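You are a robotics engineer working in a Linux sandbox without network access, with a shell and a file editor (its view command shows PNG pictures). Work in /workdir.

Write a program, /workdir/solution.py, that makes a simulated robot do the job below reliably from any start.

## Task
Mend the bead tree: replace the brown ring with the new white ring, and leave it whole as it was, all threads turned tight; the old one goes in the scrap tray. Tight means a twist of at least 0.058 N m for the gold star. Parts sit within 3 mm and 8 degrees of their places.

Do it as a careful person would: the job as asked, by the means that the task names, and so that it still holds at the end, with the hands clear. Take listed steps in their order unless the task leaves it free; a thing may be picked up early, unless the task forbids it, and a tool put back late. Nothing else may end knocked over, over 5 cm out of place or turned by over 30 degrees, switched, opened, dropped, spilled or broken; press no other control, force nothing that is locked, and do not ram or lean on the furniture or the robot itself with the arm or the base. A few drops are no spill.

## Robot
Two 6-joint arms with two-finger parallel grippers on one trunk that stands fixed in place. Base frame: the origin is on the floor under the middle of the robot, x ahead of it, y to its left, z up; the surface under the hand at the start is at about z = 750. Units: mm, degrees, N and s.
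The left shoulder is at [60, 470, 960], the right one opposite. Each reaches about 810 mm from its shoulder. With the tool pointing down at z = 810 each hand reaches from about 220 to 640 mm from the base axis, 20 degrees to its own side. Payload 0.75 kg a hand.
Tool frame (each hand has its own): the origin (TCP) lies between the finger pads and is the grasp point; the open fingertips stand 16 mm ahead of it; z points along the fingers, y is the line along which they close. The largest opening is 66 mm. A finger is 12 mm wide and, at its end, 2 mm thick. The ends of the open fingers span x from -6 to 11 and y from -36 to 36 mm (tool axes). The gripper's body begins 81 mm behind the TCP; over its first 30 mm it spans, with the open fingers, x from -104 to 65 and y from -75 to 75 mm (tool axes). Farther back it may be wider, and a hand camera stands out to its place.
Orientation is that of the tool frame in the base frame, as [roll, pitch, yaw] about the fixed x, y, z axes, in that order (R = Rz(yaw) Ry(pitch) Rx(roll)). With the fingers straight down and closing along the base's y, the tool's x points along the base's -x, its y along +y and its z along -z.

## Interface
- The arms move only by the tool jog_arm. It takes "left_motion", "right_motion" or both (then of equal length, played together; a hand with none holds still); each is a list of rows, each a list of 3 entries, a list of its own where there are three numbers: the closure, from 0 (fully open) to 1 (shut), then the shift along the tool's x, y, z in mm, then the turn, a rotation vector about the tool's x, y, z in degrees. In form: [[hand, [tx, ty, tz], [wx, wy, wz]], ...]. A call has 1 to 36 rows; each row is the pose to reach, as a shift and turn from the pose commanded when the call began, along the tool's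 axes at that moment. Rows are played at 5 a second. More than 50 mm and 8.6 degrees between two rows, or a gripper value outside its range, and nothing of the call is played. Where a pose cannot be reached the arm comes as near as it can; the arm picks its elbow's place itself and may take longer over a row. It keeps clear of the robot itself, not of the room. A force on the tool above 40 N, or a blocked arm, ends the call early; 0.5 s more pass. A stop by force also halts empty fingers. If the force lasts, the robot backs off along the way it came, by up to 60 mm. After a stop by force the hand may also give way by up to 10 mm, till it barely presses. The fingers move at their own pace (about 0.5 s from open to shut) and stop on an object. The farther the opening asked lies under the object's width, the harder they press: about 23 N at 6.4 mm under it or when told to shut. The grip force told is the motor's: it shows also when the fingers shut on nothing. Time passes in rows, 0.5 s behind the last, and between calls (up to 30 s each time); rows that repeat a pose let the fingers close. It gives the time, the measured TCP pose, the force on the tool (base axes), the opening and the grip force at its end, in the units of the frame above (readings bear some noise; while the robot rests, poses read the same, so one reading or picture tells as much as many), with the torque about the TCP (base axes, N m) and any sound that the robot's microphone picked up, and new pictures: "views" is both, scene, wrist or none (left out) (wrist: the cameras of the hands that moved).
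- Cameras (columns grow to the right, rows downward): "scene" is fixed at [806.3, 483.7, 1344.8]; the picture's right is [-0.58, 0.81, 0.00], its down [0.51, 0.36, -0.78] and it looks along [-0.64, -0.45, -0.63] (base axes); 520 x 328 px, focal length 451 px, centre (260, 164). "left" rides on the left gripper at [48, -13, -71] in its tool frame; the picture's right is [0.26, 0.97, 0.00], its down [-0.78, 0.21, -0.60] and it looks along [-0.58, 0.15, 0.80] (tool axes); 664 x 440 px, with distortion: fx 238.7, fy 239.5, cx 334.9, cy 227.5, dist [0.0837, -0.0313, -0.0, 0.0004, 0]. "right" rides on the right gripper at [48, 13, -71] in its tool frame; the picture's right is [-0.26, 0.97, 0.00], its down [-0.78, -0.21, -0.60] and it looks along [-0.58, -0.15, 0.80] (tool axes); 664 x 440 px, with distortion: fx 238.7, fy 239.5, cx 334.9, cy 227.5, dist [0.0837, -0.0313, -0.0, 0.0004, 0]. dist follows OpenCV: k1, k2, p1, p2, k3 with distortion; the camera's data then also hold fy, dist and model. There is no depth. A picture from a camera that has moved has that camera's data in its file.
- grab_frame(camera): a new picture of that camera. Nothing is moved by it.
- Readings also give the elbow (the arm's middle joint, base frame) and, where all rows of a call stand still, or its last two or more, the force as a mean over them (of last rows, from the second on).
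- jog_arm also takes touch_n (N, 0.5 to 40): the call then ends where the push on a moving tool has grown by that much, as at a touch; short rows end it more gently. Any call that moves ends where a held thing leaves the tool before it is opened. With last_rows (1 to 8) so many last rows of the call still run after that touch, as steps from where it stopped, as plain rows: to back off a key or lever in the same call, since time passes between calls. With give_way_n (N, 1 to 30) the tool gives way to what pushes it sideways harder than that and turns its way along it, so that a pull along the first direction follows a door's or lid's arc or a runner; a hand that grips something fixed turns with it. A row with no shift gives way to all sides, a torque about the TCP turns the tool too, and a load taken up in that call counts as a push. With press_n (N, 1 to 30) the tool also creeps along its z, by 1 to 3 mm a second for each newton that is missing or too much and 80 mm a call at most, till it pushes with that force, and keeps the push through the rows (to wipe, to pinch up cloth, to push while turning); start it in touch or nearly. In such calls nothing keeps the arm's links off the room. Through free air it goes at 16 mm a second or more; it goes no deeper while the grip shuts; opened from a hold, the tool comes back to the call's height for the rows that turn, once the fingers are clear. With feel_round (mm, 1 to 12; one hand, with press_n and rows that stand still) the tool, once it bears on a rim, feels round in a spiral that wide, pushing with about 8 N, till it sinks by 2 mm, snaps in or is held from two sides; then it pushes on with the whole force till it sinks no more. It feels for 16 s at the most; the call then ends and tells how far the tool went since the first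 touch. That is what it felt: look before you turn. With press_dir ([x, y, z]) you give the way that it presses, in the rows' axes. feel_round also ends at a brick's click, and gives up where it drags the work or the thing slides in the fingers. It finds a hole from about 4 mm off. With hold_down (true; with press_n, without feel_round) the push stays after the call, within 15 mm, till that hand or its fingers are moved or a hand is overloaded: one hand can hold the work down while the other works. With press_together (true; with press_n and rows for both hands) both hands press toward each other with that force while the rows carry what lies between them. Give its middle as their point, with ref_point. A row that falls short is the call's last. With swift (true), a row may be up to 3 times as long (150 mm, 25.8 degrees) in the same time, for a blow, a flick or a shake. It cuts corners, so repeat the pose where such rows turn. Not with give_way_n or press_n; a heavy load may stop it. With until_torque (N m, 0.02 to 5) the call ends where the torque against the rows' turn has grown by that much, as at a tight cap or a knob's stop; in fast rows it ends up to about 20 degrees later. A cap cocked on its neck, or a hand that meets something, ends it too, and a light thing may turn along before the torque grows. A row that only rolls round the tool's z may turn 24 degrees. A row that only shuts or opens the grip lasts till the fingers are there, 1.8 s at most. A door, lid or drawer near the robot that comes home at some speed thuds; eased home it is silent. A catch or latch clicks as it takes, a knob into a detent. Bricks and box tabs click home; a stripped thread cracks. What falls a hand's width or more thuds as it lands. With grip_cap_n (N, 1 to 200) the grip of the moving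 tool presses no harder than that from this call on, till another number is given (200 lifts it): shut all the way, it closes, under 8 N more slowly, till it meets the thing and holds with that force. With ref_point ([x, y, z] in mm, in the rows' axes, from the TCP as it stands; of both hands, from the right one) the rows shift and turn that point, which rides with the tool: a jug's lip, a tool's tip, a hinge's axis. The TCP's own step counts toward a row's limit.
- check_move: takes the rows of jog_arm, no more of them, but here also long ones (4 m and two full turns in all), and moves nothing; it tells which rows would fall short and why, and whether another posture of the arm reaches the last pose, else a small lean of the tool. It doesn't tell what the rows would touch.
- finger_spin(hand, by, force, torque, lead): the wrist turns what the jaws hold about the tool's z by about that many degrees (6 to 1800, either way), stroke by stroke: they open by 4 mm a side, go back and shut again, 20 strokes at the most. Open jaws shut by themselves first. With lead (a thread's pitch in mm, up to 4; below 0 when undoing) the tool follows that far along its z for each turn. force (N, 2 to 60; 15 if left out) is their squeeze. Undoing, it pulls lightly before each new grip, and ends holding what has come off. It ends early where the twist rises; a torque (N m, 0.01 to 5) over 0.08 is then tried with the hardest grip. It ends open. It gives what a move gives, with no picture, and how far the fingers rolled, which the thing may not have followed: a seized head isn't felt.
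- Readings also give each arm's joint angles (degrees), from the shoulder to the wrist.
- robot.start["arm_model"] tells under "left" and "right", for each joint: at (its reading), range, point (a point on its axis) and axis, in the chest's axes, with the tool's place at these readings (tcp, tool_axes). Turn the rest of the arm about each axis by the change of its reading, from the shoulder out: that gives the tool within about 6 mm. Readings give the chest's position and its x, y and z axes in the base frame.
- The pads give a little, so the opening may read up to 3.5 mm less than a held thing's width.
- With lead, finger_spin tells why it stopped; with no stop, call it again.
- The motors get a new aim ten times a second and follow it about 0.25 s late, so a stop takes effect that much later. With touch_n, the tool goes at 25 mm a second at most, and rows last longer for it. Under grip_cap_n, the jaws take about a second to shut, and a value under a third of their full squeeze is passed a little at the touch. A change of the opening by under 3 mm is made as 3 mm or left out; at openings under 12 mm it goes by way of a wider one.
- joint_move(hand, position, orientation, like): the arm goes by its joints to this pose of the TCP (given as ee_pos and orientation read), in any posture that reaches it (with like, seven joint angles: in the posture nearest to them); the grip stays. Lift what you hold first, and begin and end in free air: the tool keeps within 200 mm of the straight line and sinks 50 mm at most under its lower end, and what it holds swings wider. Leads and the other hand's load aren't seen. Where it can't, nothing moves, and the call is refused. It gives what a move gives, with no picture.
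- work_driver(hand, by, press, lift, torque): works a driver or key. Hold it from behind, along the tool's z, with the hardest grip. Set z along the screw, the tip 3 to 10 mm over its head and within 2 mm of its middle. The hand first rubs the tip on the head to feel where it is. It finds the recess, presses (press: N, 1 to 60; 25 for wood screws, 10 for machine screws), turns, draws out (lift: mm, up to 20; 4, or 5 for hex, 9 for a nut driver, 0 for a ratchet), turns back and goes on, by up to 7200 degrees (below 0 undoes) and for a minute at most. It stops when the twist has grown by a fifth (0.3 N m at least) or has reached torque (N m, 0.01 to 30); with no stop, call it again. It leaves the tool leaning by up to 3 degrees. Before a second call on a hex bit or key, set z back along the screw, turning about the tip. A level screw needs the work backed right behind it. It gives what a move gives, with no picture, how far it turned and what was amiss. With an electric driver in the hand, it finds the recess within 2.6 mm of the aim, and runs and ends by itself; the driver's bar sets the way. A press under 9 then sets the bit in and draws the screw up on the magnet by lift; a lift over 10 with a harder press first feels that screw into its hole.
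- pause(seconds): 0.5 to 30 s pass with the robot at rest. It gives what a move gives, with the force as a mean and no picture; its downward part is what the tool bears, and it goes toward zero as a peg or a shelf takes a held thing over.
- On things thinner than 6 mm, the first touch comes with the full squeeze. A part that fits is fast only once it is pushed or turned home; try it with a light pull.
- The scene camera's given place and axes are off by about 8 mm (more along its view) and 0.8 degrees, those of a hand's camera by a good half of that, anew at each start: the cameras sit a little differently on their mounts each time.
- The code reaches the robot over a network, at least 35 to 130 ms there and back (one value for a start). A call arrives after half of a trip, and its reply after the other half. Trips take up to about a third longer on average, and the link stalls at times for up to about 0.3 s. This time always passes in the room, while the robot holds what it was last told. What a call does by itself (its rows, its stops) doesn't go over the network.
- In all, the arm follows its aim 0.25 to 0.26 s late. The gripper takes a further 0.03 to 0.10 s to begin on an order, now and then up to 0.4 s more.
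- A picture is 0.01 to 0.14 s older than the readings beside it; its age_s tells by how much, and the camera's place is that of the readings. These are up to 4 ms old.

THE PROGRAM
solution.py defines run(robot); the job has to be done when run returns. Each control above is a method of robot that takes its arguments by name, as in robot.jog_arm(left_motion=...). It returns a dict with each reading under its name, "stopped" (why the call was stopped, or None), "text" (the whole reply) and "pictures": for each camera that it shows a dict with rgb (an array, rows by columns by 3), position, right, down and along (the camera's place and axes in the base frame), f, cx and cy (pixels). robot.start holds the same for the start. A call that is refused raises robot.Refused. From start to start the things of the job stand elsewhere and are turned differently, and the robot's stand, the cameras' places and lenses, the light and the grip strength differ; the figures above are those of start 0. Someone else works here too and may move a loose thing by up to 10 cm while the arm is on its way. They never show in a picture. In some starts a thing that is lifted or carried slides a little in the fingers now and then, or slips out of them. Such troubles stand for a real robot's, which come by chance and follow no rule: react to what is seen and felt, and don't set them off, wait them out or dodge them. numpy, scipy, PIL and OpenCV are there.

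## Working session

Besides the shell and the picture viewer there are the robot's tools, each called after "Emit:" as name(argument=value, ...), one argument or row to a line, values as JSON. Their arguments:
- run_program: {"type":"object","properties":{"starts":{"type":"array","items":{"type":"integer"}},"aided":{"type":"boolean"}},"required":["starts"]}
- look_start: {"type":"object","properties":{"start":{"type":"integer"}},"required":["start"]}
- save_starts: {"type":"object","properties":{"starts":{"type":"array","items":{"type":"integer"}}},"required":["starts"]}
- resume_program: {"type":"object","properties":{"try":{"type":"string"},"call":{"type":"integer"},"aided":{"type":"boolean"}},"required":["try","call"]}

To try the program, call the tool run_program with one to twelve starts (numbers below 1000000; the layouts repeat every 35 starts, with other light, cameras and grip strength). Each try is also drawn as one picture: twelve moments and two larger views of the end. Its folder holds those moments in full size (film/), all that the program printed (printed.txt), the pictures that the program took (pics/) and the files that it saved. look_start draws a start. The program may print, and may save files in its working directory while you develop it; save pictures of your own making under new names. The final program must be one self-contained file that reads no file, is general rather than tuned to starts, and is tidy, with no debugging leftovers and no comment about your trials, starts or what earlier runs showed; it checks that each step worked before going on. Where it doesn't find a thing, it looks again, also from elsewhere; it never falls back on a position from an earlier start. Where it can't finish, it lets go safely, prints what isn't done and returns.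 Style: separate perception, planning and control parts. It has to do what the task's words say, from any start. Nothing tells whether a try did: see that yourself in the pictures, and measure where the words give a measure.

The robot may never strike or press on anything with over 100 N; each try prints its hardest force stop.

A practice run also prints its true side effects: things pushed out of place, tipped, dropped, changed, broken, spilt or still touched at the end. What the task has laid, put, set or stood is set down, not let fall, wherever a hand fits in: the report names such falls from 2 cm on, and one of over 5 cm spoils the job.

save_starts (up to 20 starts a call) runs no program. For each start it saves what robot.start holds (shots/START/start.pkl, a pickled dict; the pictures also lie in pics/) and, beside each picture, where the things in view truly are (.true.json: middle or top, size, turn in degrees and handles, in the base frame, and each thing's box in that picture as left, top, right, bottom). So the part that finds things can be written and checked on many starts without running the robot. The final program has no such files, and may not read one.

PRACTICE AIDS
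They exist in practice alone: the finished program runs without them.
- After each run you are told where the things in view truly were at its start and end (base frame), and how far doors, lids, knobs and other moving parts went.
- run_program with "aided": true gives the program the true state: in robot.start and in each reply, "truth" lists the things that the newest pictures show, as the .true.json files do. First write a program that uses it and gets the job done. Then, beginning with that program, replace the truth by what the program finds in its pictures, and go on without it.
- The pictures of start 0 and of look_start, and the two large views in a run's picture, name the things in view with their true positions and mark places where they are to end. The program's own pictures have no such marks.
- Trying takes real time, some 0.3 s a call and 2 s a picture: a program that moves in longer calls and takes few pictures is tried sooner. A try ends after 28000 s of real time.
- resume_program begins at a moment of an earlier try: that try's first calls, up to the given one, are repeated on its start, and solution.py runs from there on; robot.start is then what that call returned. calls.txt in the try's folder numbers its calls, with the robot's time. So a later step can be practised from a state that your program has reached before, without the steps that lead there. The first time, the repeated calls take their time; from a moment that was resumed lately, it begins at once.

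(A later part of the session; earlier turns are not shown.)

```bash
cd /workdir && cat src/d_control.py src/e_plan.py
```

```text
# ---------------------------------------------------------------------------
# Control
# ---------------------------------------------------------------------------

DOWN = np.diag([-1.0, 1.0, -1.0])
FULL_OPENING = 66.0
FINGERTIPS = np.array([0.0, 0.0, TIP_Z])
JOINTS = [0, 1, 3, 4, 5, 6]


class Trouble(Exception):
    """The job cannot be finished."""


class Mishap(Exception):
    """A step went wrong and may be tried again."""


class Arm:
    """Kinematics of one arm, from the model that the robot gives."""

    def __init__(self, start, side):
        model, chest = start["arm_model"][side], np.array(start["chest position"], float)
        self.home = np.array(model["at"], float)[JOINTS]
        self.limits = np.array(model["range"], float)[JOINTS]
        self.axes = unit(np.array(model["axis"])[JOINTS])
        self.points = np.array(model["point"])[JOINTS] + chest
        self.tool = pose(Rotation.from_matrix(np.array(model["tool_axes"]).T).as_matrix(),
                         np.array(model["tcp"]) + chest)
        self.shoulder, elbow, wrist = self.points[1], self.points[2], self.points[4]
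        self.span = np.linalg.norm(elbow - self.shoulder) + np.linalg.norm(wrist - elbow)
        self.wrist_in_tool = apply(inverse(self.tool), wrist)
        self.roll_sense = -np.sign(self.axes[5] @ self.tool[:3, 2])     # the arms mirror each other

    def forward(self, angles):
        """Tool pose and its change (mm, degrees) for each degree of each joint."""
        frame, axes, points = np.eye(4), [], []
        rotations = turn(self.axes * (angles - self.home)[:, None])
        for axis, point, rot in zip(self.axes, self.points, rotations):
            axes.append(frame[:3, :3] @ axis)
            points.append(apply(frame, point))
            frame = frame @ pose(rot, point - rot @ point)
        tool = frame @ self.tool
        levers = np.radians(np.cross(axes, tool[:3, 3] - np.array(points)))
        return tool, np.vstack([levers.T, np.array(axes).T])

    def solve(self, target, angles):
        angles = np.array(angles, float)
        for _ in range(40):
            tool, jacobian = self.forward(angles)
            error = pose_error(tool, target)
            if abs(error).max() < 0.005:
                break
            step = np.linalg.solve(jacobian.T @ jacobian + 1e-3 * np.eye(6), jacobian.T @ error)
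            angles += step * min(1.0, 15 / abs(step).max())
            angles[2] = max(angles[2], 13.0)
        return angles

    def spare_reach(self, target):
        """How much farther (mm) the arm could stretch at this tool pose."""
        return self.span - np.linalg.norm(apply(target, self.wrist_in_tool) - self.shoulder)


def pose_error(now, target):
    return np.r_[target[:3, 3] - now[:3, 3], turn_of(target[:3, :3] @ now[:3, :3].T)]


def into_trunk(tool):
    """By how much the gripper comes too near to the robot's trunk."""
    return max(TRUNK_FRONT - apply(tool, GRIPPER_BODY)[:, 0].min(), 0)


class Hand:
    """One arm with its gripper and camera.

    Poses are the tool's as read, turned by the lean that the camera has shown it to have.
    Friction holds each joint until its command leads by DEAD_BAND; moves allow for that.
    """

    DEAD_BAND = np.array([0.27, 0.54, 0.36, 0.08, 0.08, 0.22])
    STIFFNESS = np.array([4.1, 3.5])        # of shoulder and elbow, N m for each degree of lead
    IDLE_TORQUE = np.array([0.5, 0.1])      # what these two read without any lead
    ROLL_LIMIT = 170.0
    SPARE_REACH = 25.0      # a straighter arm reads its own friction as a great force
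    EASY_REACH = 50.0       # with this much to spare the arm is steady enough for fine work

    def __init__(self, robot, side):
        self.robot, self.side = robot, side
        self.arm = Arm(robot.start, side)
        self.mount = nominal_mount(side)
        self.lean = np.eye(3)               # with the arm stretched along the base's x
        self.closure = 0.0
        self.take_in(robot.start)
        self.aim = self.angles.copy()       # the joint angles that are commanded

    def take_in(self, reply):
        """Keep a reply's readings; the joint angles are sharpened by the finer pose reading."""
        self.reply = reply
        self.reading = pose(Rotation.from_euler("xyz", reply[f"{self.side}_orientation"],
                                                degrees=True).as_matrix(), reply[f"{self.side}_ee_pos"])
        self.opening = float(reply[f"{self.side}_width"])
        angles = np.array(reply[f"{self.side}_joint angles"], float)[JOINTS]
        tool, jacobian = self.arm.forward(angles)
        weight = np.array([1, 1, 1, 3, 3, 3.0])
        jacobian = jacobian * weight[:, None]
        self.angles = angles + np.linalg.solve(jacobian.T @ jacobian + 9 * np.eye(6),
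                                               jacobian.T @ (pose_error(tool, self.reading) * weight))

    def swing(self, frame):
        """How the arm is turned about its shoulder when the tool is there; the lean turns with it."""
        x, y, _ = frame[:3, 3] - self.arm.shoulder
        return turn([0, 0, np.degrees(np.arctan2(y, x))])

    def leant(self, frame, lean):
        swing = self.swing(frame)
        return pose(swing @ lean @ swing.T @ frame[:3, :3], frame[:3, 3])

    def add_lean(self, rot):
        swing = self.swing(self.reading)
        self.lean = swing.T @ rot @ swing @ self.lean

    @property
    def pose(self):
        return self.leant(self.reading, self.lean)

    @property
    def roll_angle(self):
        """The last joint's angle, anticlockwise as seen from the wrist."""
        return self.arm.roll_sense * self.angles[5]

    def as_read(self, target):
        return self.leant(target, self.lean.T)

    def picture(self):
        self.stay(views="wrist")
        return self.reply["pictures"][self.side]

    def look(self):
        picture = self.picture()
        return View(picture, self.pose @ self.mount, finger_bodies(self.pose, self.opening))

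    def spare_reach(self, target):
        return self.arm.spare_reach(self.as_read(target))

    def within_reach(self, target, point=FINGERTIPS, hinge=None):
        """A pose leant about a point of the tool: off the trunk, and (about a given axis) until the arm reaches it."""
        pivot = apply(target, point)
        target = turned_about(pivot, [0, min(into_trunk(target) / 1.5, 18), 0]) @ target
        axis = unit(np.cross(UP, self.arm.shoulder - pivot))
        if hinge is not None and abs(hinge @ axis) > 0.4:
            axis = hinge * np.sign(hinge @ axis)
        for angle in np.arange(0, 45, 0.25):
            leant = turned_about(pivot, angle * axis) @ target
            if self.spare_reach(leant) >= self.SPARE_REACH:
                return leant
        raise Trouble("a place is out of reach")

    def felt_lead(self):
        """How far the commands of shoulder and elbow lead, as the force reading shows it."""
        levers = np.degrees(self.jacobian(self.arm.wrist_in_tool)[:3, 1:3]) / 1000
        return (self.IDLE_TORQUE - np.array(self.reply[f"{self.side}_ft_force"]) @ levers) / self.STIFFNESS

    def play(self, rows, **options):
        """Send rows and let the arm come to rest; a stop that wasn't asked for is a mishap."""
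        self.take_in(self.robot.jog_arm(**{f"{self.side}_motion": rows + rows[-1:] * 2}, **options))
        stopped = self.reply["stopped"]
        if stopped:
            self.aim = self.angles + np.r_[0, self.felt_lead(), 0, 0, 0]
            if "until_torque" not in options or "torque" not in stopped:
                raise Mishap(stopped)
        return bool(stopped)

    def stay(self, **options):
        self.play([[self.closure, [0, 0, 0], [0, 0, 0]]], **options)

    def command(self, aims):
        """Take the joint commands through these aims, one a row."""
        origin = inverse(self.arm.forward(self.aim)[0])
        steps = [origin @ self.arm.forward(aim)[0] for aim in aims]
        self.play([[self.closure, step[:3, 3].tolist(), turn_of(step).tolist()] for step in steps])
        self.note_aim(aims[-1])

    def note_aim(self, aim):
        self.aim = np.clip(aim, self.angles - 3, self.angles + 3)

    def follow(self, path):
        """Go through joint angles, each joint led by its dead band in the way that it goes."""
        band = self.DEAD_BAND * (0.8 if len(path) > 2 else 1.0)     # a joint under way sticks less
        lead, leads = np.zeros(6), []
        for step in np.diff(path, axis=0):
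            going = (abs(step) > 1e-3) & (abs(path - path[0]).max(axis=0) > 0.025)
            lead = np.where(going, np.sign(step) * band, lead)
            leads.append(lead)
        aims = list(path[1:] + leads)
        self.command([path[0] + leads[0]] + aims if len(aims) > 1 else aims)
        known = (lead != 0) | [0, 1, 1, 0, 0, 0]
        lead[1:3] = self.felt_lead()
        self.aim += (0.7 if len(path) > 2 else 0.3) * known * (self.angles + lead - self.aim)

    def line(self, target, pace):
        """Joint angles along the straight way to a pose, rolling the way that the wrist can."""
        start, goal = self.arm.forward(self.angles)[0], self.as_read(target)
        way = goal[:3, 3] - self.reading[:3, 3]
        swing = turn_of(aligning(self.reading[:3, 2], goal[:3, 2]))
        shortest = turn_of(self.reading[:3, :3].T @ turn(-swing) @ goal[:3, :3])[2]
        for twist in (shortest, shortest - np.copysign(360, shortest)):
            count = int(max(np.linalg.norm(way) / pace, np.linalg.norm([*swing, twist]) / 6.5)) + 1
            path = [self.angles]
            for share in np.arange(1, count + 1) / count:
                rot = turn(share * swing) @ start[:3, :3] @ turn([0, 0, share * twist])
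                path.append(self.arm.solve(pose(rot, start[:3, 3] + share * way), path[-1]))
            if abs(path[-1][5]) < self.ROLL_LIMIT + 4:
        raise Mishap("the wrist cannot turn that far")

    def move(self, target, pace=25.0):
        """Go straight to a pose, pace mm a row."""
        target = self.within_reach(target)
        path = self.line(target, pace)
        while len(path) > 33:
            self.follow(path[:31])
            path = self.line(target, pace)
        self.follow(path)

    def rest(self):
        """Bring the commands back to where the joints are, so that nothing creeps or pushes."""
        self.command([self.angles])

    def jacobian(self, point):
        jacobian = self.arm.forward(self.angles)[1]
        jacobian[:3] += np.radians(np.cross(jacobian[3:].T, self.reading[:3, :3] @ point)).T
        return jacobian

    def settle(self, target, across=0.7, along=1.2, tilt=1.0):
        """Nudge the fingertips to within these mm, and the tool's axes to within tilt, of a pose."""
        target = self.within_reach(target)
        for _ in range(16):
            error = np.r_[apply(target, FINGERTIPS) - apply(self.pose, FINGERTIPS), pose_error(self.pose, target)[3:]]
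            if np.linalg.norm(error[:2]) < across and abs(error[2]) < along and abs(error[3:]).max() < tilt:
                return
            if np.linalg.norm(error[:3]) > 6 or np.linalg.norm(error[3:]) > 3:
                self.move(target, 8.0)
            else:
                self.follow(np.array([self.angles, self.angles + 0.8 * self.nudge(error)]))

    def nudge(self, error):
        """The joint steps that best undo an error of the fingertips with few joints moving."""
        weight = np.array([1, 1, 0.7, 0.6, 0.6, 0.3])
        jacobian, error = self.jacobian(FINGERTIPS) * weight[:, None], error * weight
        unsteady = 0.07 ** 2 * (jacobian ** 2).sum(axis=0)
        best = (error @ error, np.zeros(6))
        for choice in range(1, 64):
            used = np.flatnonzero([choice >> k & 1 for k in range(6)])
            part = jacobian[:, used]
            step = np.zeros(6)
            step[used] = np.linalg.solve(part.T @ part + 0.05 * np.eye(len(used)), part.T @ error)
            cost = ((jacobian @ step - error) ** 2).sum() + 0.5 * unsteady[used].sum()
            best = min(best, (cost, step), key=lambda option: option[0])
        return best[1]

    def borne(self):
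        """Whether something under the hand pushes back with a few newtons."""
        return self.felt_lead()[0] > self.DEAD_BAND[1] + 0.45

    def laden(self):
        """Whether the rising hand carries a few newtons."""
        return self.felt_lead()[0] < -self.DEAD_BAND[1] - 0.3

    def lower(self, point, goal, step=1.3):
        """Take a point of the tool the last way down to a goal, by the shoulder, while the wrist steers.

        Returns whether it got there; if not, something bears it.
        """
        for _ in range(40):
            error = goal - apply(self.pose, point)
            if error[2] > -0.3 or self.borne():
                return error[2] > -0.3
            jacobian, (shoulder, elbow) = self.jacobian(point), self.felt_lead()
            stride = np.clip(-error[2], 0.7, step) / -jacobian[2, 1]
            steer = np.linalg.solve(jacobian[:2, 3:5], 0.45 * np.clip(error[:2], -2, 2) - stride * jacobian[:2, 1])
            slack = max(0.8 * self.DEAD_BAND[1] - shoulder, 0)
            self.command([self.aim + [0, stride + 0.7 * slack, 0.5 * (0.1 - elbow), *steer, 0]])
        raise Mishap("the hand does not sink")

    def land(self, depth):
        """Go down until something bears the hand, at most this far; tells whether it did."""
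        return not self.lower(FINGERTIPS, apply(self.pose, FINGERTIPS) - depth * UP, 2.0)

    def pull_up(self, height):
        """Raise the command step by step until the hand has risen this far, whatever hangs on it."""
        goal = self.pose[2, 3] + height
        self.move(shift(z=height - 3) @ self.pose, 3.0)
        for _ in range(12):
            if self.pose[2, 3] >= goal:
                return
            self.command([self.aim + np.linalg.solve(self.jacobian(FINGERTIPS), [0, 0, 2.5, 0, 0, 0])])
        raise Mishap("the hand does not rise")

    def bear_down(self, force):
        """Press straight down on what the fingers hold, each joint led by its share of the load."""
        levers = -np.degrees(self.arm.forward(self.angles)[1][2, 1:3]) / 1000
        lead = np.r_[0, force * levers / self.STIFFNESS + [1.3 * self.DEAD_BAND[1], 0], 0, 0, 0]
        self.command([self.angles + share * lead for share in (0.35, 0.7, 1.0)])

    def jaws(self, opening):
        self.closure = float(np.clip(1 - opening / FULL_OPENING, 0, 1))
        self.stay()

    def roll(self, degrees, pace=22.0, **options):
        """Turn the last joint alone, clockwise as seen from the wrist; tells whether a twist ended it."""
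        count = int(abs(degrees) / pace) + 1
        stopped = self.play([[self.closure, [0, 0, 0], [0, 0, degrees * (k + 1) / count]] for k in range(count)],
                            **options)
        if not stopped:
            self.note_aim(self.aim - [0, 0, 0, 0, 0, self.arm.roll_sense * degrees])
        return stopped

    def roll_to(self, angle):
        if abs(angle - self.roll_angle) > 3:
            self.roll(self.roll_angle - angle)

    def roll_for(self, yaw):
        """The angle of the last joint that gives this yaw here."""
        return wrap(self.roll_angle + yaw - heading_of(self.pose))
# ---------------------------------------------------------------------------
# Planning
# ---------------------------------------------------------------------------

TABLE_HEIGHT = 750.0
TRAVEL_HEIGHT = 145.0       # of the TCP over the table: clear of the whole tree
OVERVIEW_HEIGHT = 250.0
RING_GRIP = np.array([2.5, 0.0, TIP_Z - 2.5])       # where a held ring's middle lies in the tool
STAR_GRIP = np.array([0.0, 0.0, TIP_Z + 17.5])      # where the held star's foot lies
CORNER_GRIP = np.array([-3.5, 0.0, TIP_Z - 3.0])    # in the pads' corner, which is lowest when the hand is pitched back


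def down(at, yaw=0.0, point=(0, 0, 0)):
    """The tool pointing straight down, with this point of it at a place."""
    return pose(turn([0, 0, yaw]) @ DOWN, at) @ shift(*-np.asarray(point, float))


def grip_point(shape):
    return STAR_GRIP if shape.slim else RING_GRIP


def opening_for(shape):
    return 40.0 if shape.slim else min(shape.width + 14, FULL_OPENING)


def rough_opening(span):
    return min(span + 22, FULL_OPENING)


def between_pads(shape, held):
    """A part's pose in the tool once the jaws have centred it; the star's plate lies flat on them."""
    x, _, z = held[:3, 3]
    if shape is not STAR:
        return pose(held[:3, :3], (x, 0, z))
    return pose(aligning(-UP, held[:3, 2] * [1, 0, 1]) @ DOWN, (x, 0, z))


def placing(held, point, at, yaw=0.0):
    """The tool pose that holds a part (pose held in the tool) level, with a point of it at a place."""
    rot = turn([0, 0, yaw]) @ DOWN
    rot = aligning(rot @ held[:3, 2], UP) @ rot
    return pose(rot, at - rot @ apply(held, point))


def resting_pose(hand, shape, held, spot, yaw):
    """The tool's pose with a held part at a spot, and how far the part's rim then hangs lower."""
    tool = hand.within_reach(placing(held, shape.underside, spot, yaw), apply(held, shape.underside))
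    return tool, shape.width / 2 * np.linalg.norm((tool @ held)[:2, 2])


def pitched(tool, point, degrees):
    """A tool pose leant about the line along which the fingers close, camera side down."""
    return tool @ turned_about(point, [0, -degrees, 0])


def askew(shape, held):
    """Whether a part sits too badly in the fingers to go onto the rod; the star is turned about the tool's axis."""
    tilt = angle_between(held[:3, 2], -UP)
    return tilt > 5 or abs(held[0, 3]) > 2 or held[2, 3] > STAR_GRIP[2] + 6 if shape is STAR else tilt > 10


def pulled_in(hand, target):
    """A pose brought toward the shoulder until the arm reaches it without leaning."""
    inward = shift(*5 * unit((hand.arm.shoulder - target[:3, 3]) * [1, 1, 0]))
    for _ in range(120):
        if hand.spare_reach(target) >= hand.SPARE_REACH:
            break
        target = inward @ target
    return target


def overview_pose(hand, place, table):
    """A pose from which the hand's camera sees the table round a place."""
    return pulled_in(hand, down([max(place[0] - 10, 250.0), place[1], table + OVERVIEW_HEIGHT]))


def parking_spot(hand, clearance, tree, table):
    """The bare place nearest to the tree that has room for the fingers and is easy to reach."""
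    places = Overhead.GRID[::2, ::2].reshape(-1, 2)
    away = np.linalg.norm(places - tree.at[:2], axis=1)
    stretch = np.linalg.norm(places - hand.arm.shoulder[:2], axis=1)
    room = clearance.at(places)
    usable = ((away > 110) & (room > 42) & (places[:, 0] > TRUNK_FRONT + 100)
              & (stretch > 260) & (stretch < hand.arm.span - hand.EASY_REACH))
    if not usable.any():
        return None
    cost = away + 8 * np.maximum(60 - room, 0)
    return np.r_[places[usable][cost[usable].argmin()], table]


def open_place(hand, clearance, table):
    """The widest bare place where the hand can lean far to both sides, and the heading across the arm there."""
    places = Overhead.GRID.reshape(-1, 2)
    outward = places - hand.arm.shoulder[:2]
    room = np.minimum(clearance.at(places), 125) - 0.5 * np.maximum(abs(np.linalg.norm(outward, axis=1) - 380) - 50, 0)
    best = (room * (places[:, 0] > TRUNK_FRONT + 170)).argmax()
    if room[best] < 80:
        raise Trouble("there is no room to stand the star up")
    return np.r_[places[best], table], np.degrees(np.arctan2(*outward[best, ::-1])) + 90


def sliding_way(clearance, frame, cost):
    """The cheapest level shift of the tree in a frame that keeps its plinth off other things."""
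    plinth = apply(frame, PLINTH_TOP).reshape(-1, 3)
    needed = np.clip(clearance.at(plinth).min() - 2, 1, 8)
    steps = np.arange(-70.0, 71.0, 5.0)
    ways = [np.array([x, y, 0.0]) for x in steps for y in steps if np.hypot(x, y) <= 70]
    free = [way for way in ways
            if clearance.at(plinth + np.linspace(0, 1, 8)[:, None, None] * way).min() >= needed]
    return min(free, key=cost)


def fits_wrist(hand, at, yaw):
    """Whether the last joint can take this yaw over a place, with some play left."""
    toward = np.asarray(at)[:2] - hand.arm.shoulder[:2]
    return abs(wrap(yaw - np.degrees(np.arctan2(toward[1], toward[0])))) < hand.ROLL_LIMIT - 15


def awkwardness(hand, upright, tree):
    """A measure of how near gripper and camera come to the tree and the trunk, and how the arm has to tip the jaws."""
    tool = hand.within_reach(upright)
    points = apply(tool, GRIPPER_BODY) - tree.at
    top = STAR_SEAT + STAR.span if tree.top is STAR else ROD_TOP
    clear = np.maximum(np.linalg.norm(points[:, :2], axis=1) - 20, 3 * (points[:, 2] - top)).min()
    return max(25 - clear, 0) + 0.5 * into_trunk(upright) + 40 * abs(tool[2, 1]) + 0.01 * abs(heading_of(upright))


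def ring_grip_yaw(hand, clearance, tree, ring, at):
    """The yaw at which open fingers best fit round a ring on the table."""
    def cost(yaw):
        tool = down(at, yaw, RING_GRIP)
        tips = [[TIP_X, side * (ring.width / 2 + out), TIP_Z] for side in (1, -1) for out in (12, 22)]
        return max(18 - clearance.at(apply(tool, tips)).min(), 0) + awkwardness(hand, tool, tree)

    return min((yaw for yaw in range(-180, 180, 10) if fits_wrist(hand, at, yaw)), key=cost)


def off_plinth(plinth, points):
    """How far points lie outside the plinth's outline; below zero inside it."""
    return (abs(apply(inverse(plinth), points)[..., :2]) - PLINTH_SIZE / 2).max(axis=-1)


def rough_grip(hand, clearance, tree, plinth, at, span):
    """The tool pose that best gets the fingers round a part of some size that lies in the way of other things."""
    level = PLINTH_LEVEL if off_plinth(plinth, np.r_[at, 0]) < 2 else TABLE_LEVEL

    def fingers(tool, opening):
        return apply(tool, np.vstack([finger_corners(side, range(0, 45, 6)) + [0, side * opening / 2, 0]
                                      for side in (1, -1)]))

    def closeness(points):
        height = points[:, 2] - plinth[2, 3]
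        gap = min(off_plinth(plinth, points[height < PLINTH_LEVEL + 1]).min(initial=30),
                  np.linalg.norm(points[height < 6, :2] - plinth[:2, 3], axis=1).min() - BASE_RING.width / 2)
        return max(3.5 - gap, 0) - 0.1 * gap

    def cost(upright):
        tool = hand.within_reach(upright)
        wide, shut = fingers(tool, rough_opening(span)), fingers(tool, 0.7 * span)
        crowding = max(6 - clearance.at(wide[wide[:, 2] < tool[2, 3]]).min(), 0)
        aside = np.linalg.norm(apply(upright, [TIP_X, 0, 0])[:2] - at)
        return 3 * closeness(wide) + closeness(shut) + aside + 0.5 * crowding + awkwardness(hand, upright, tree)

    options = [down([*at, plinth[2, 3] + level + 3], yaw, [TIP_X + aside, 0, TIP_Z])
               for yaw in range(-180, 180, 10) if fits_wrist(hand, at, yaw) for aside in range(-8, 9, 2)]
    return hand.within_reach(min(options, key=cost))


def flat_grip_yaw(hand, at, heading, tree):
    """Of the two yaws that close the fingers along the same line, the one that suits better."""
    return min((yaw for yaw in (wrap(heading), wrap(heading + 180)) if fits_wrist(hand, at, yaw)),
               key=lambda yaw: awkwardness(hand, down(at, yaw, FINGERTIPS), tree))
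```

```bash
cd /workdir && sed -n 1,380p src/f_job.py
```

```text
# ---------------------------------------------------------------------------
# The job
# ---------------------------------------------------------------------------

class Workplace:
    """What is known of the things on the table, and how the working hand finds out more."""

    def __init__(self, robot):
        self.robot = robot
        self.hands = [Hand(robot, side) for side in ("left", "right")]
        self.hand = self.hands[0]
        self.table = TABLE_HEIGHT
        self.tree = Tree()
        self.tray = None
        self.home = self.tree.at    # where the tree would stand had the hand never shifted it
        self.places = {}            # where the undersides of loose parts were last seen, by name
        self.load = None            # (shape, pose in the tool) of what the fingers hold
        self.doubt = False          # the part recorded on top of the tree may not be there
        self.grabs = 0              # how often the hand has reached for a loose part since its last good grip

    # --- getting about -----------------------------------------------------

    def rise(self, height=None):
        lift = (height or self.table + TRAVEL_HEIGHT) - self.hand.pose[2, 3]
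        if lift > 4:
            self.hand.move(shift(z=lift) @ self.hand.pose, 12.0)

    def travel(self, target):
        """Go up, across and down to a pose; a short way needs no more height than its ends have."""
        now, height = self.hand.pose, self.table + TRAVEL_HEIGHT
        near = np.linalg.norm(now[:2, 3] - target[:2, 3]) < 50
        if near:
            height = min(height, max(now[2, 3], target[2, 3]))
        self.rise(height)
        if height > target[2, 3] + 8:
            self.hand.move(shift(z=height - target[2, 3]) @ target)
        self.hand.move(target, 12.0 if near or height > target[2, 3] + 8 else 25.0)

    def withdraw(self, hand):
        hand.move(down([320.0, 0.8 * hand.arm.shoulder[1], self.table + 290]))

    def scene_view(self):
        return View(self.robot.grab_frame(camera="scene")["pictures"]["scene"])

    def overview(self, place):
        self.travel(overview_pose(self.hand, place, self.table))
        return self.hand.look()

    def overviews(self, near, spot):
        """Views round a place, then round the places that spot finds from the scene camera, then all over."""
        for offset in ((0, 0), (-70, 0), (70, 0)):
            yield self.overview(near[:2] + offset)
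        self.withdraw(self.hand)
        for place in spot(self.scene_view()):
            yield self.overview(place)
        for offset in ((0, 150), (0, -150), (-110, 150), (-110, -150), (110, 150), (110, -150), (-50, 320), (-50, -320)):
            yield self.overview(self.tree.at[:2] + offset)

    # --- finding things ----------------------------------------------------

    def prepare(self):
        """Choose the hand that reaches the tree best, and get to know its camera."""
        for hand in self.hands:
            self.withdraw(hand)
        views = [self.scene_view()] + [View(hand.picture()) for hand in self.hands]
        views += [View(picture) for picture in self.robot.start["pictures"].values()]
        sightings = [found for view in views for found in spot_trees(view, self.tree.model, self.table)]
        self.tree.frame = max(sightings, key=lambda found: found[0])[1] if sightings else shift(400, 0, self.table)
        self.home = self.tree.at
        self.hand = max(self.hands, key=lambda hand: hand.spare_reach(down(self.tree.at)))
        self.calibrate()
        self.find_tree()
        rings = spot_rings(views[0], WHITE_RING, self.table)
        self.places[WHITE_RING.name] = np.r_[rings[0][1] if rings else self.tree.at[:2], self.table]
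        self.tray = spot_tray(views[0], self.table)

    def calibrate(self):
        hand = self.hand
        for offset in ((-120, 140), (-120, -140), (-60, 220), (-160, 0)):
            self.travel(pulled_in(hand, down(self.tree.at + [*offset, 170])))
            pictures = []
            for opening in (FULL_OPENING, 33.0):
                hand.jaws(opening)
                pictures.append((hand.picture(), hand.opening))
            hand.mount, quality = find_mount(pictures, hand.side)
            hand.jaws(FULL_OPENING)
            if quality > 0.75:
                return
        raise Trouble("the fingertips are not clear in the hand's camera")

    def find_tree(self):
        """Search for the tree and measure it."""
        tree, shifted = self.tree, self.tree.at - self.home

        def spot(view):
            return [frame[:2, 3] for _, frame in spot_trees(view, tree.model, self.table)]

        try:
            for view in self.overviews(tree.at, spot):
                for place in spot(view)[:2]:
                    tree.frame = shift(*place, self.table - TABLE_LEVEL) @ pose(tree.frame[:3, :3])
                    self.travel(down([*place, self.table + TRAVEL_HEIGHT + 20]))
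                    if self.survey_tree(self.hand.look(), 40.0, 8.0) and self.survey_tree(self.tree_view()):
                        return
        finally:
            self.home = tree.at - shifted
        raise Trouble("the tree is not to be found")

    def tree_view(self):
        """A view from where the tree's rod or star shows well."""
        offset = [5, 0, 110] if self.load else [-15, 0, 103] if self.tree.top is STAR else [-32, 0, 75]
        self.travel(down(self.tree.at + offset))
        return self.hand.look()

    def survey_tree(self, view, reach=14.0, tilt=1.5):
        """Measure the tree, if it shows; as it stands upright, this also tells how the hand leans."""
        hand, tree = self.hand, self.tree
        fit = tree.survey(view, self.measure_load(view), reach, tilt)
        if fit.match < 0.5:
            return False
        in_tool = inverse(hand.pose) @ fit.frame
        hand.add_lean(aligning(fit.axis, UP))
        fit.frame = hand.pose @ in_tool
        tree.accept(fit)
        self.table = tree.at[2] + TABLE_LEVEL
        return True

    def check_tree(self):
        if not self.survey_tree(self.tree_view()):
            self.find_tree()

    def track_tree(self, reach=0.0, lifted=0.0):
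        """Measure the tree and the load in one picture."""
        view = self.hand.look()
        fit = self.tree.track(view, self.measure_load(view), reach, lifted)
        if fit.match < 0.4:
            raise Mishap("the tree is not where it was")
        self.tree.accept(fit)

    def check_top(self):
        """Strike the top part from the tree's record if it isn't there."""
        if self.tree.lacks_top(self.tree_view()):
            self.tree.parts.pop()
        self.doubt = False

    def measure_load(self, view):
        """Bring the load's pose in the tool up to date; returns it as a list of bodies."""
        if not self.load:
            return []
        shape, held = self.load
        fit = fit_held(view, shape, self.hand.pose @ held, self.tree.bodies)
        if fit.match < 0.35 or not self.holds():
            raise Mishap(f"the {shape.name} is not seen in the fingers")
        self.load = shape, inverse(self.hand.pose) @ fit.frame
        return fit.bodies

    def holds(self):
        return self.hand.opening > self.load[0].width - 4

    def load_on_tree(self):
        """Where the middle of the load's underside is in the tree's frame."""
        shape, held = self.load
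        return apply(inverse(self.tree.frame) @ self.hand.pose @ held, shape.underside)

    def room_round_tree(self):
        """Look down on the tree; returns the clearance round it and its plinth's pose in that view."""
        self.check_tree()
        above = down(self.tree.at + [-10, 0, TABLE_LEVEL + OVERVIEW_HEIGHT])
        self.travel(self.hand.within_reach(above, apply(inverse(above), self.tree.at)))
        view = self.hand.look()
        plinth = self.tree.plinth_in(view)
        return Clearance(plain_table(view, self.table, [(PLINTH_BULK, plinth), (TREE_CONE, plinth)])), plinth

    def views_beside_tree(self):
        toward = np.sign(self.hand.arm.shoulder[1])
        for x, y in ((-75, 170), (-75, 290), (20, 170), (-75, -170)):
            yield self.overview(self.tree.at[:2] + [x, y * toward])

    def free_spot(self):
        for view in self.views_beside_tree():
            spot = parking_spot(self.hand, Clearance(plain_table(view, self.table)), self.tree, self.table)
            if spot is not None:
                return spot
        raise Trouble("there is no room on the table")

    def find_tray(self):
        def spot(view):
            tray = spot_tray(view, self.table)
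            return [] if tray is None else [tray[:2, 3]]

        for view in self.overviews(self.tree.at if self.tray is None else self.tray[:3, 3], spot):
            self.tray = spot_tray(view, self.table)
            if self.tray is not None:
                return
        raise Trouble("the scrap tray is not to be found")

    def unclaimed(self, shape, place):
        """Whether no other loose part is known to lie at a place."""
        return all(np.linalg.norm(place - other[:2]) > 25 for name, other in self.places.items() if name != shape.name)

    def strays(self, view, shape, plinth):
        """Places of gold in a view that belong neither to the tree (as it shows there) nor to another part."""
        tree = [(part, shift(*plinth[:3, 3] - self.tree.at) @ frame) for part, frame in self.tree.bodies]
        return [place for place in spot_gold(view, self.table + 18, tree) if self.unclaimed(shape, place)]

    def find_loose(self, shape):
        """Search the table for a part; returns its shape as it rests, its pose and the view that shows it.

        The shape is None for a part that lies on or against something.
        """
        def spot(view):
            found = spot_stars(view, self.table) if shape is STAR else spot_rings(view, shape, self.table)
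            return [place for _, place in found if np.linalg.norm(place - self.tree.at[:2]) > 25
                    and self.unclaimed(shape, place) and self.hand.spare_reach(down([*place, self.table])) > -80]

        last = self.places.get(shape.name, self.tree.on_rod(TABLE_LEVEL))
        for view in self.overviews(last, spot):
            plinth = self.tree.plinth_in(view)
            fits = [fit_loose(view, way, np.r_[place, last[2]] - way.underside)
                    for place in spot(view) for way in (STAR_POSTURES if shape is STAR else [shape])]
            fit = max((f for f in fits if abs(f.at[2] - last[2]) < 25), key=lambda f: f.match, default=None)
            if fit and fit.match > (0.72 if shape is STAR else 0.6):
                way = fit.parts[0][0]
                at = view.on_level(view.project(fit.at), last[2] - way.underside[2])[0]
                if off_plinth(plinth, at) > shape.span / 2 + 4:
                    self.places[shape.name] = at + way.underside
                    return way, shift(*at) @ spin(heading_of(fit.frame)), view
            for place in self.strays(view, shape, plinth):
                if np.linalg.norm(place - self.tree.at[:2]) < 110 or np.linalg.norm(place - last[:2]) < 70:
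                    return None, shift(*place, self.table), view
        raise Trouble(f"the {shape.name} is not to be found")


class Job(Workplace):
    """Takes the tree apart down to the brown ring and builds it up again, with one hand."""

    TRIES = 8
    STROKES = 30
    PRESS = 8.0                     # N on the star while it is turned
    SNUG, TIGHT = 0.08, 0.14        # N m
    LAST_TURN = 150.0               # in these last degrees of its thread the star may already be free
    STANDING_UP = (-35.0, 57.0)     # how the hand is pitched to take the fallen star and to stand it
    SEARCH = [(0, 0), (0, 0), (0, 0), (1.1, 0), (-1.1, 0), (0, 1.1), (0, -1.1), (2, 0), (-2, 0)]

    def steps(self):
        """The job as (what it achieves, action)s."""
        upper = (TOP_RING, BLUE_RING, RED_RING)
        return ([("finding the tree", self.prepare), ("drawing the tree into easy reach", self.draw_near)]
                + [(f"taking off the {part.name}", partial(self.set_aside, part)) for part in (STAR, *upper)]
                + [("putting the brown ring in the scrap tray", self.scrap)]
                + [(f"putting on the {ring.name}", partial(self.put_on, ring)) for ring in (WHITE_RING, *upper[::-1])]
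                + [("screwing the gold star on tight", self.crown), ("sliding the tree back", self.slide_back)])

    def attempt(self, action):
        for tried in range(self.TRIES):
            try:
                if tried:
                    self.recover()
                return action()
            except (Mishap, self.robot.Refused) as mishap:
                print(f"Trying again: {mishap}")
        raise Trouble("it went wrong too often")

    def get_clear(self):
        """Find out whether the load is still held, and get the hand up into free air."""
        hand, tree = self.hand, self.tree
        hand.rest()
        if self.load and self.load[0] is tree.top:
            self.load = None
        elif self.load and not self.holds():
            shape, self.load = self.load[0], None
            self.places[shape.name] = np.r_[hand.pose[:2, 3], self.table]
            if shape is not FALLEN_STAR:
                tree.add(shape)
                self.doubt = True
        if not self.load and hand.closure == 1:
            hand.jaws(hand.opening + 14)
            self.doubt = self.doubt or tree.top is STAR
        self.rise()

    def recover(self):
        self.get_clear()
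        if self.doubt:
            self.hand.jaws(FULL_OPENING)
            self.check_top()

    def clear_away(self):
        """Set down whatever is still held, and take the hand out of the way."""
        self.get_clear()
        if self.load:
            self.set_down(self.free_spot())
            self.rise()
        self.withdraw(self.hand)

    # --- picking up and setting down ---------------------------------------

    def grip(self, shape, frame):
        """Shut the fingers on a part that lies between them, and take it as the load."""
        hand = self.hand
        hand.jaws(0)
        if not shape.width - 3.5 < hand.opening < shape.width + 2.5:
            raise Mishap(f"the fingers missed the {shape.name}")
        self.load = shape, between_pads(shape, inverse(hand.pose) @ frame)
        self.places.pop(shape.name, None)
        self.grabs = 0

    def release(self):
        shape = self.load[0]
        self.hand.rest()
        if not self.holds():
            raise Mishap(f"the {shape.name} has slipped out")
        self.hand.jaws(shape.width + 8 if shape is BROWN_RING else opening_for(shape))
        self.load = None

    def pick_up(self, shape):
        """Get a part into the fingers, wherever it is and however it rests."""
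        if self.tree.top is shape:
            self.unscrew() if shape is STAR else self.lift_off(shape)
        for _ in range(self.TRIES):
            if not self.load:
                way, frame, view = self.find_loose(shape)
                self.grabs += 1
                if way is None or self.grabs % 3 == 0:
                    self.drag_out(shape, frame[:2, 3])
                else:
                    self.take_from_table(way, frame, view)
            elif self.load[0] is FALLEN_STAR:
                self.stand_up()
            else:
                return
        raise Mishap(f"the {shape.name} does not come to rest so that it can be taken")

    def fetch(self, shape):
        """Get a part squarely into the fingers; one that sits askew is set down and taken anew."""
        self.pick_up(shape)
        if askew(*self.load):
            self.set_down(self.free_spot())
            self.pick_up(shape)

    def lift_off(self, ring):
        hand, tree = self.hand, self.tree
        self.check_tree()
        hand.jaws(opening_for(ring))
        hand.move(down(tree.on_rod(ROD_TOP + 12), 0, RING_GRIP), 12.0)
        self.track_tree(8.0)
        hand.move(down(tree.top_frame[:3, 3] + 3 * UP, 0, RING_GRIP), 6.0)
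        self.track_tree()
        hand.settle(down(tree.top_frame[:3, 3], 0, RING_GRIP), across=1.0)
        self.grip(ring, tree.top_frame)
        tree.parts.pop()
        hand.move(shift(z=ROD_TOP + 10 - self.load_on_tree()[2]) @ hand.pose, 4.0)
        self.track_tree(5.0)

    def take_from_table(self, shape, frame, view):
        """Lift a loose part; a star that rests on two points is only pushed over onto its face."""
        hand, at = self.hand, frame[:3, 3]
        if shape in STAR_POSTURES:
            yaw = flat_grip_yaw(hand, at, heading_of(frame), self.tree)
        else:
            bulk = Shape("ring with a margin", [cylinder(shape.width / 2 + 7, -4.5, 4.5, GREY)])
            yaw = ring_grip_yaw(hand, Clearance(plain_table(view, self.table, [(bulk, frame)])), self.tree, shape, at)
        frame = self.straddle(shape, at, yaw, grip_point(shape))
        if shape in TIPPED_STARS:
            away = np.copysign(30, hand.pose[:3, 1] @ (at - self.tree.at))
            hand.move(hand.pose @ shift(y=away), 4.0)
        else:
            self.lift(shape, frame)

    def straddle(self, shape, at, yaw, point, pitch=0.0):
        """Bring the open fingers round a loose part, looking again at each stage; returns its pose."""
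        hand = self.hand

        def grasp():
            return hand.within_reach(pitched(down(at, yaw, point), point, pitch), point)

        hand.jaws(opening_for(shape))
        self.travel(grasp() @ shift(z=-50))
        for reach, least, back in ((25.0, 0.55, 22.0), (6.0, 0.45, 6.0), (3.0, 0.4, 0.0)):
            fit = fit_loose(hand.look(), shape, at, reach)
            if fit.match < least:
```

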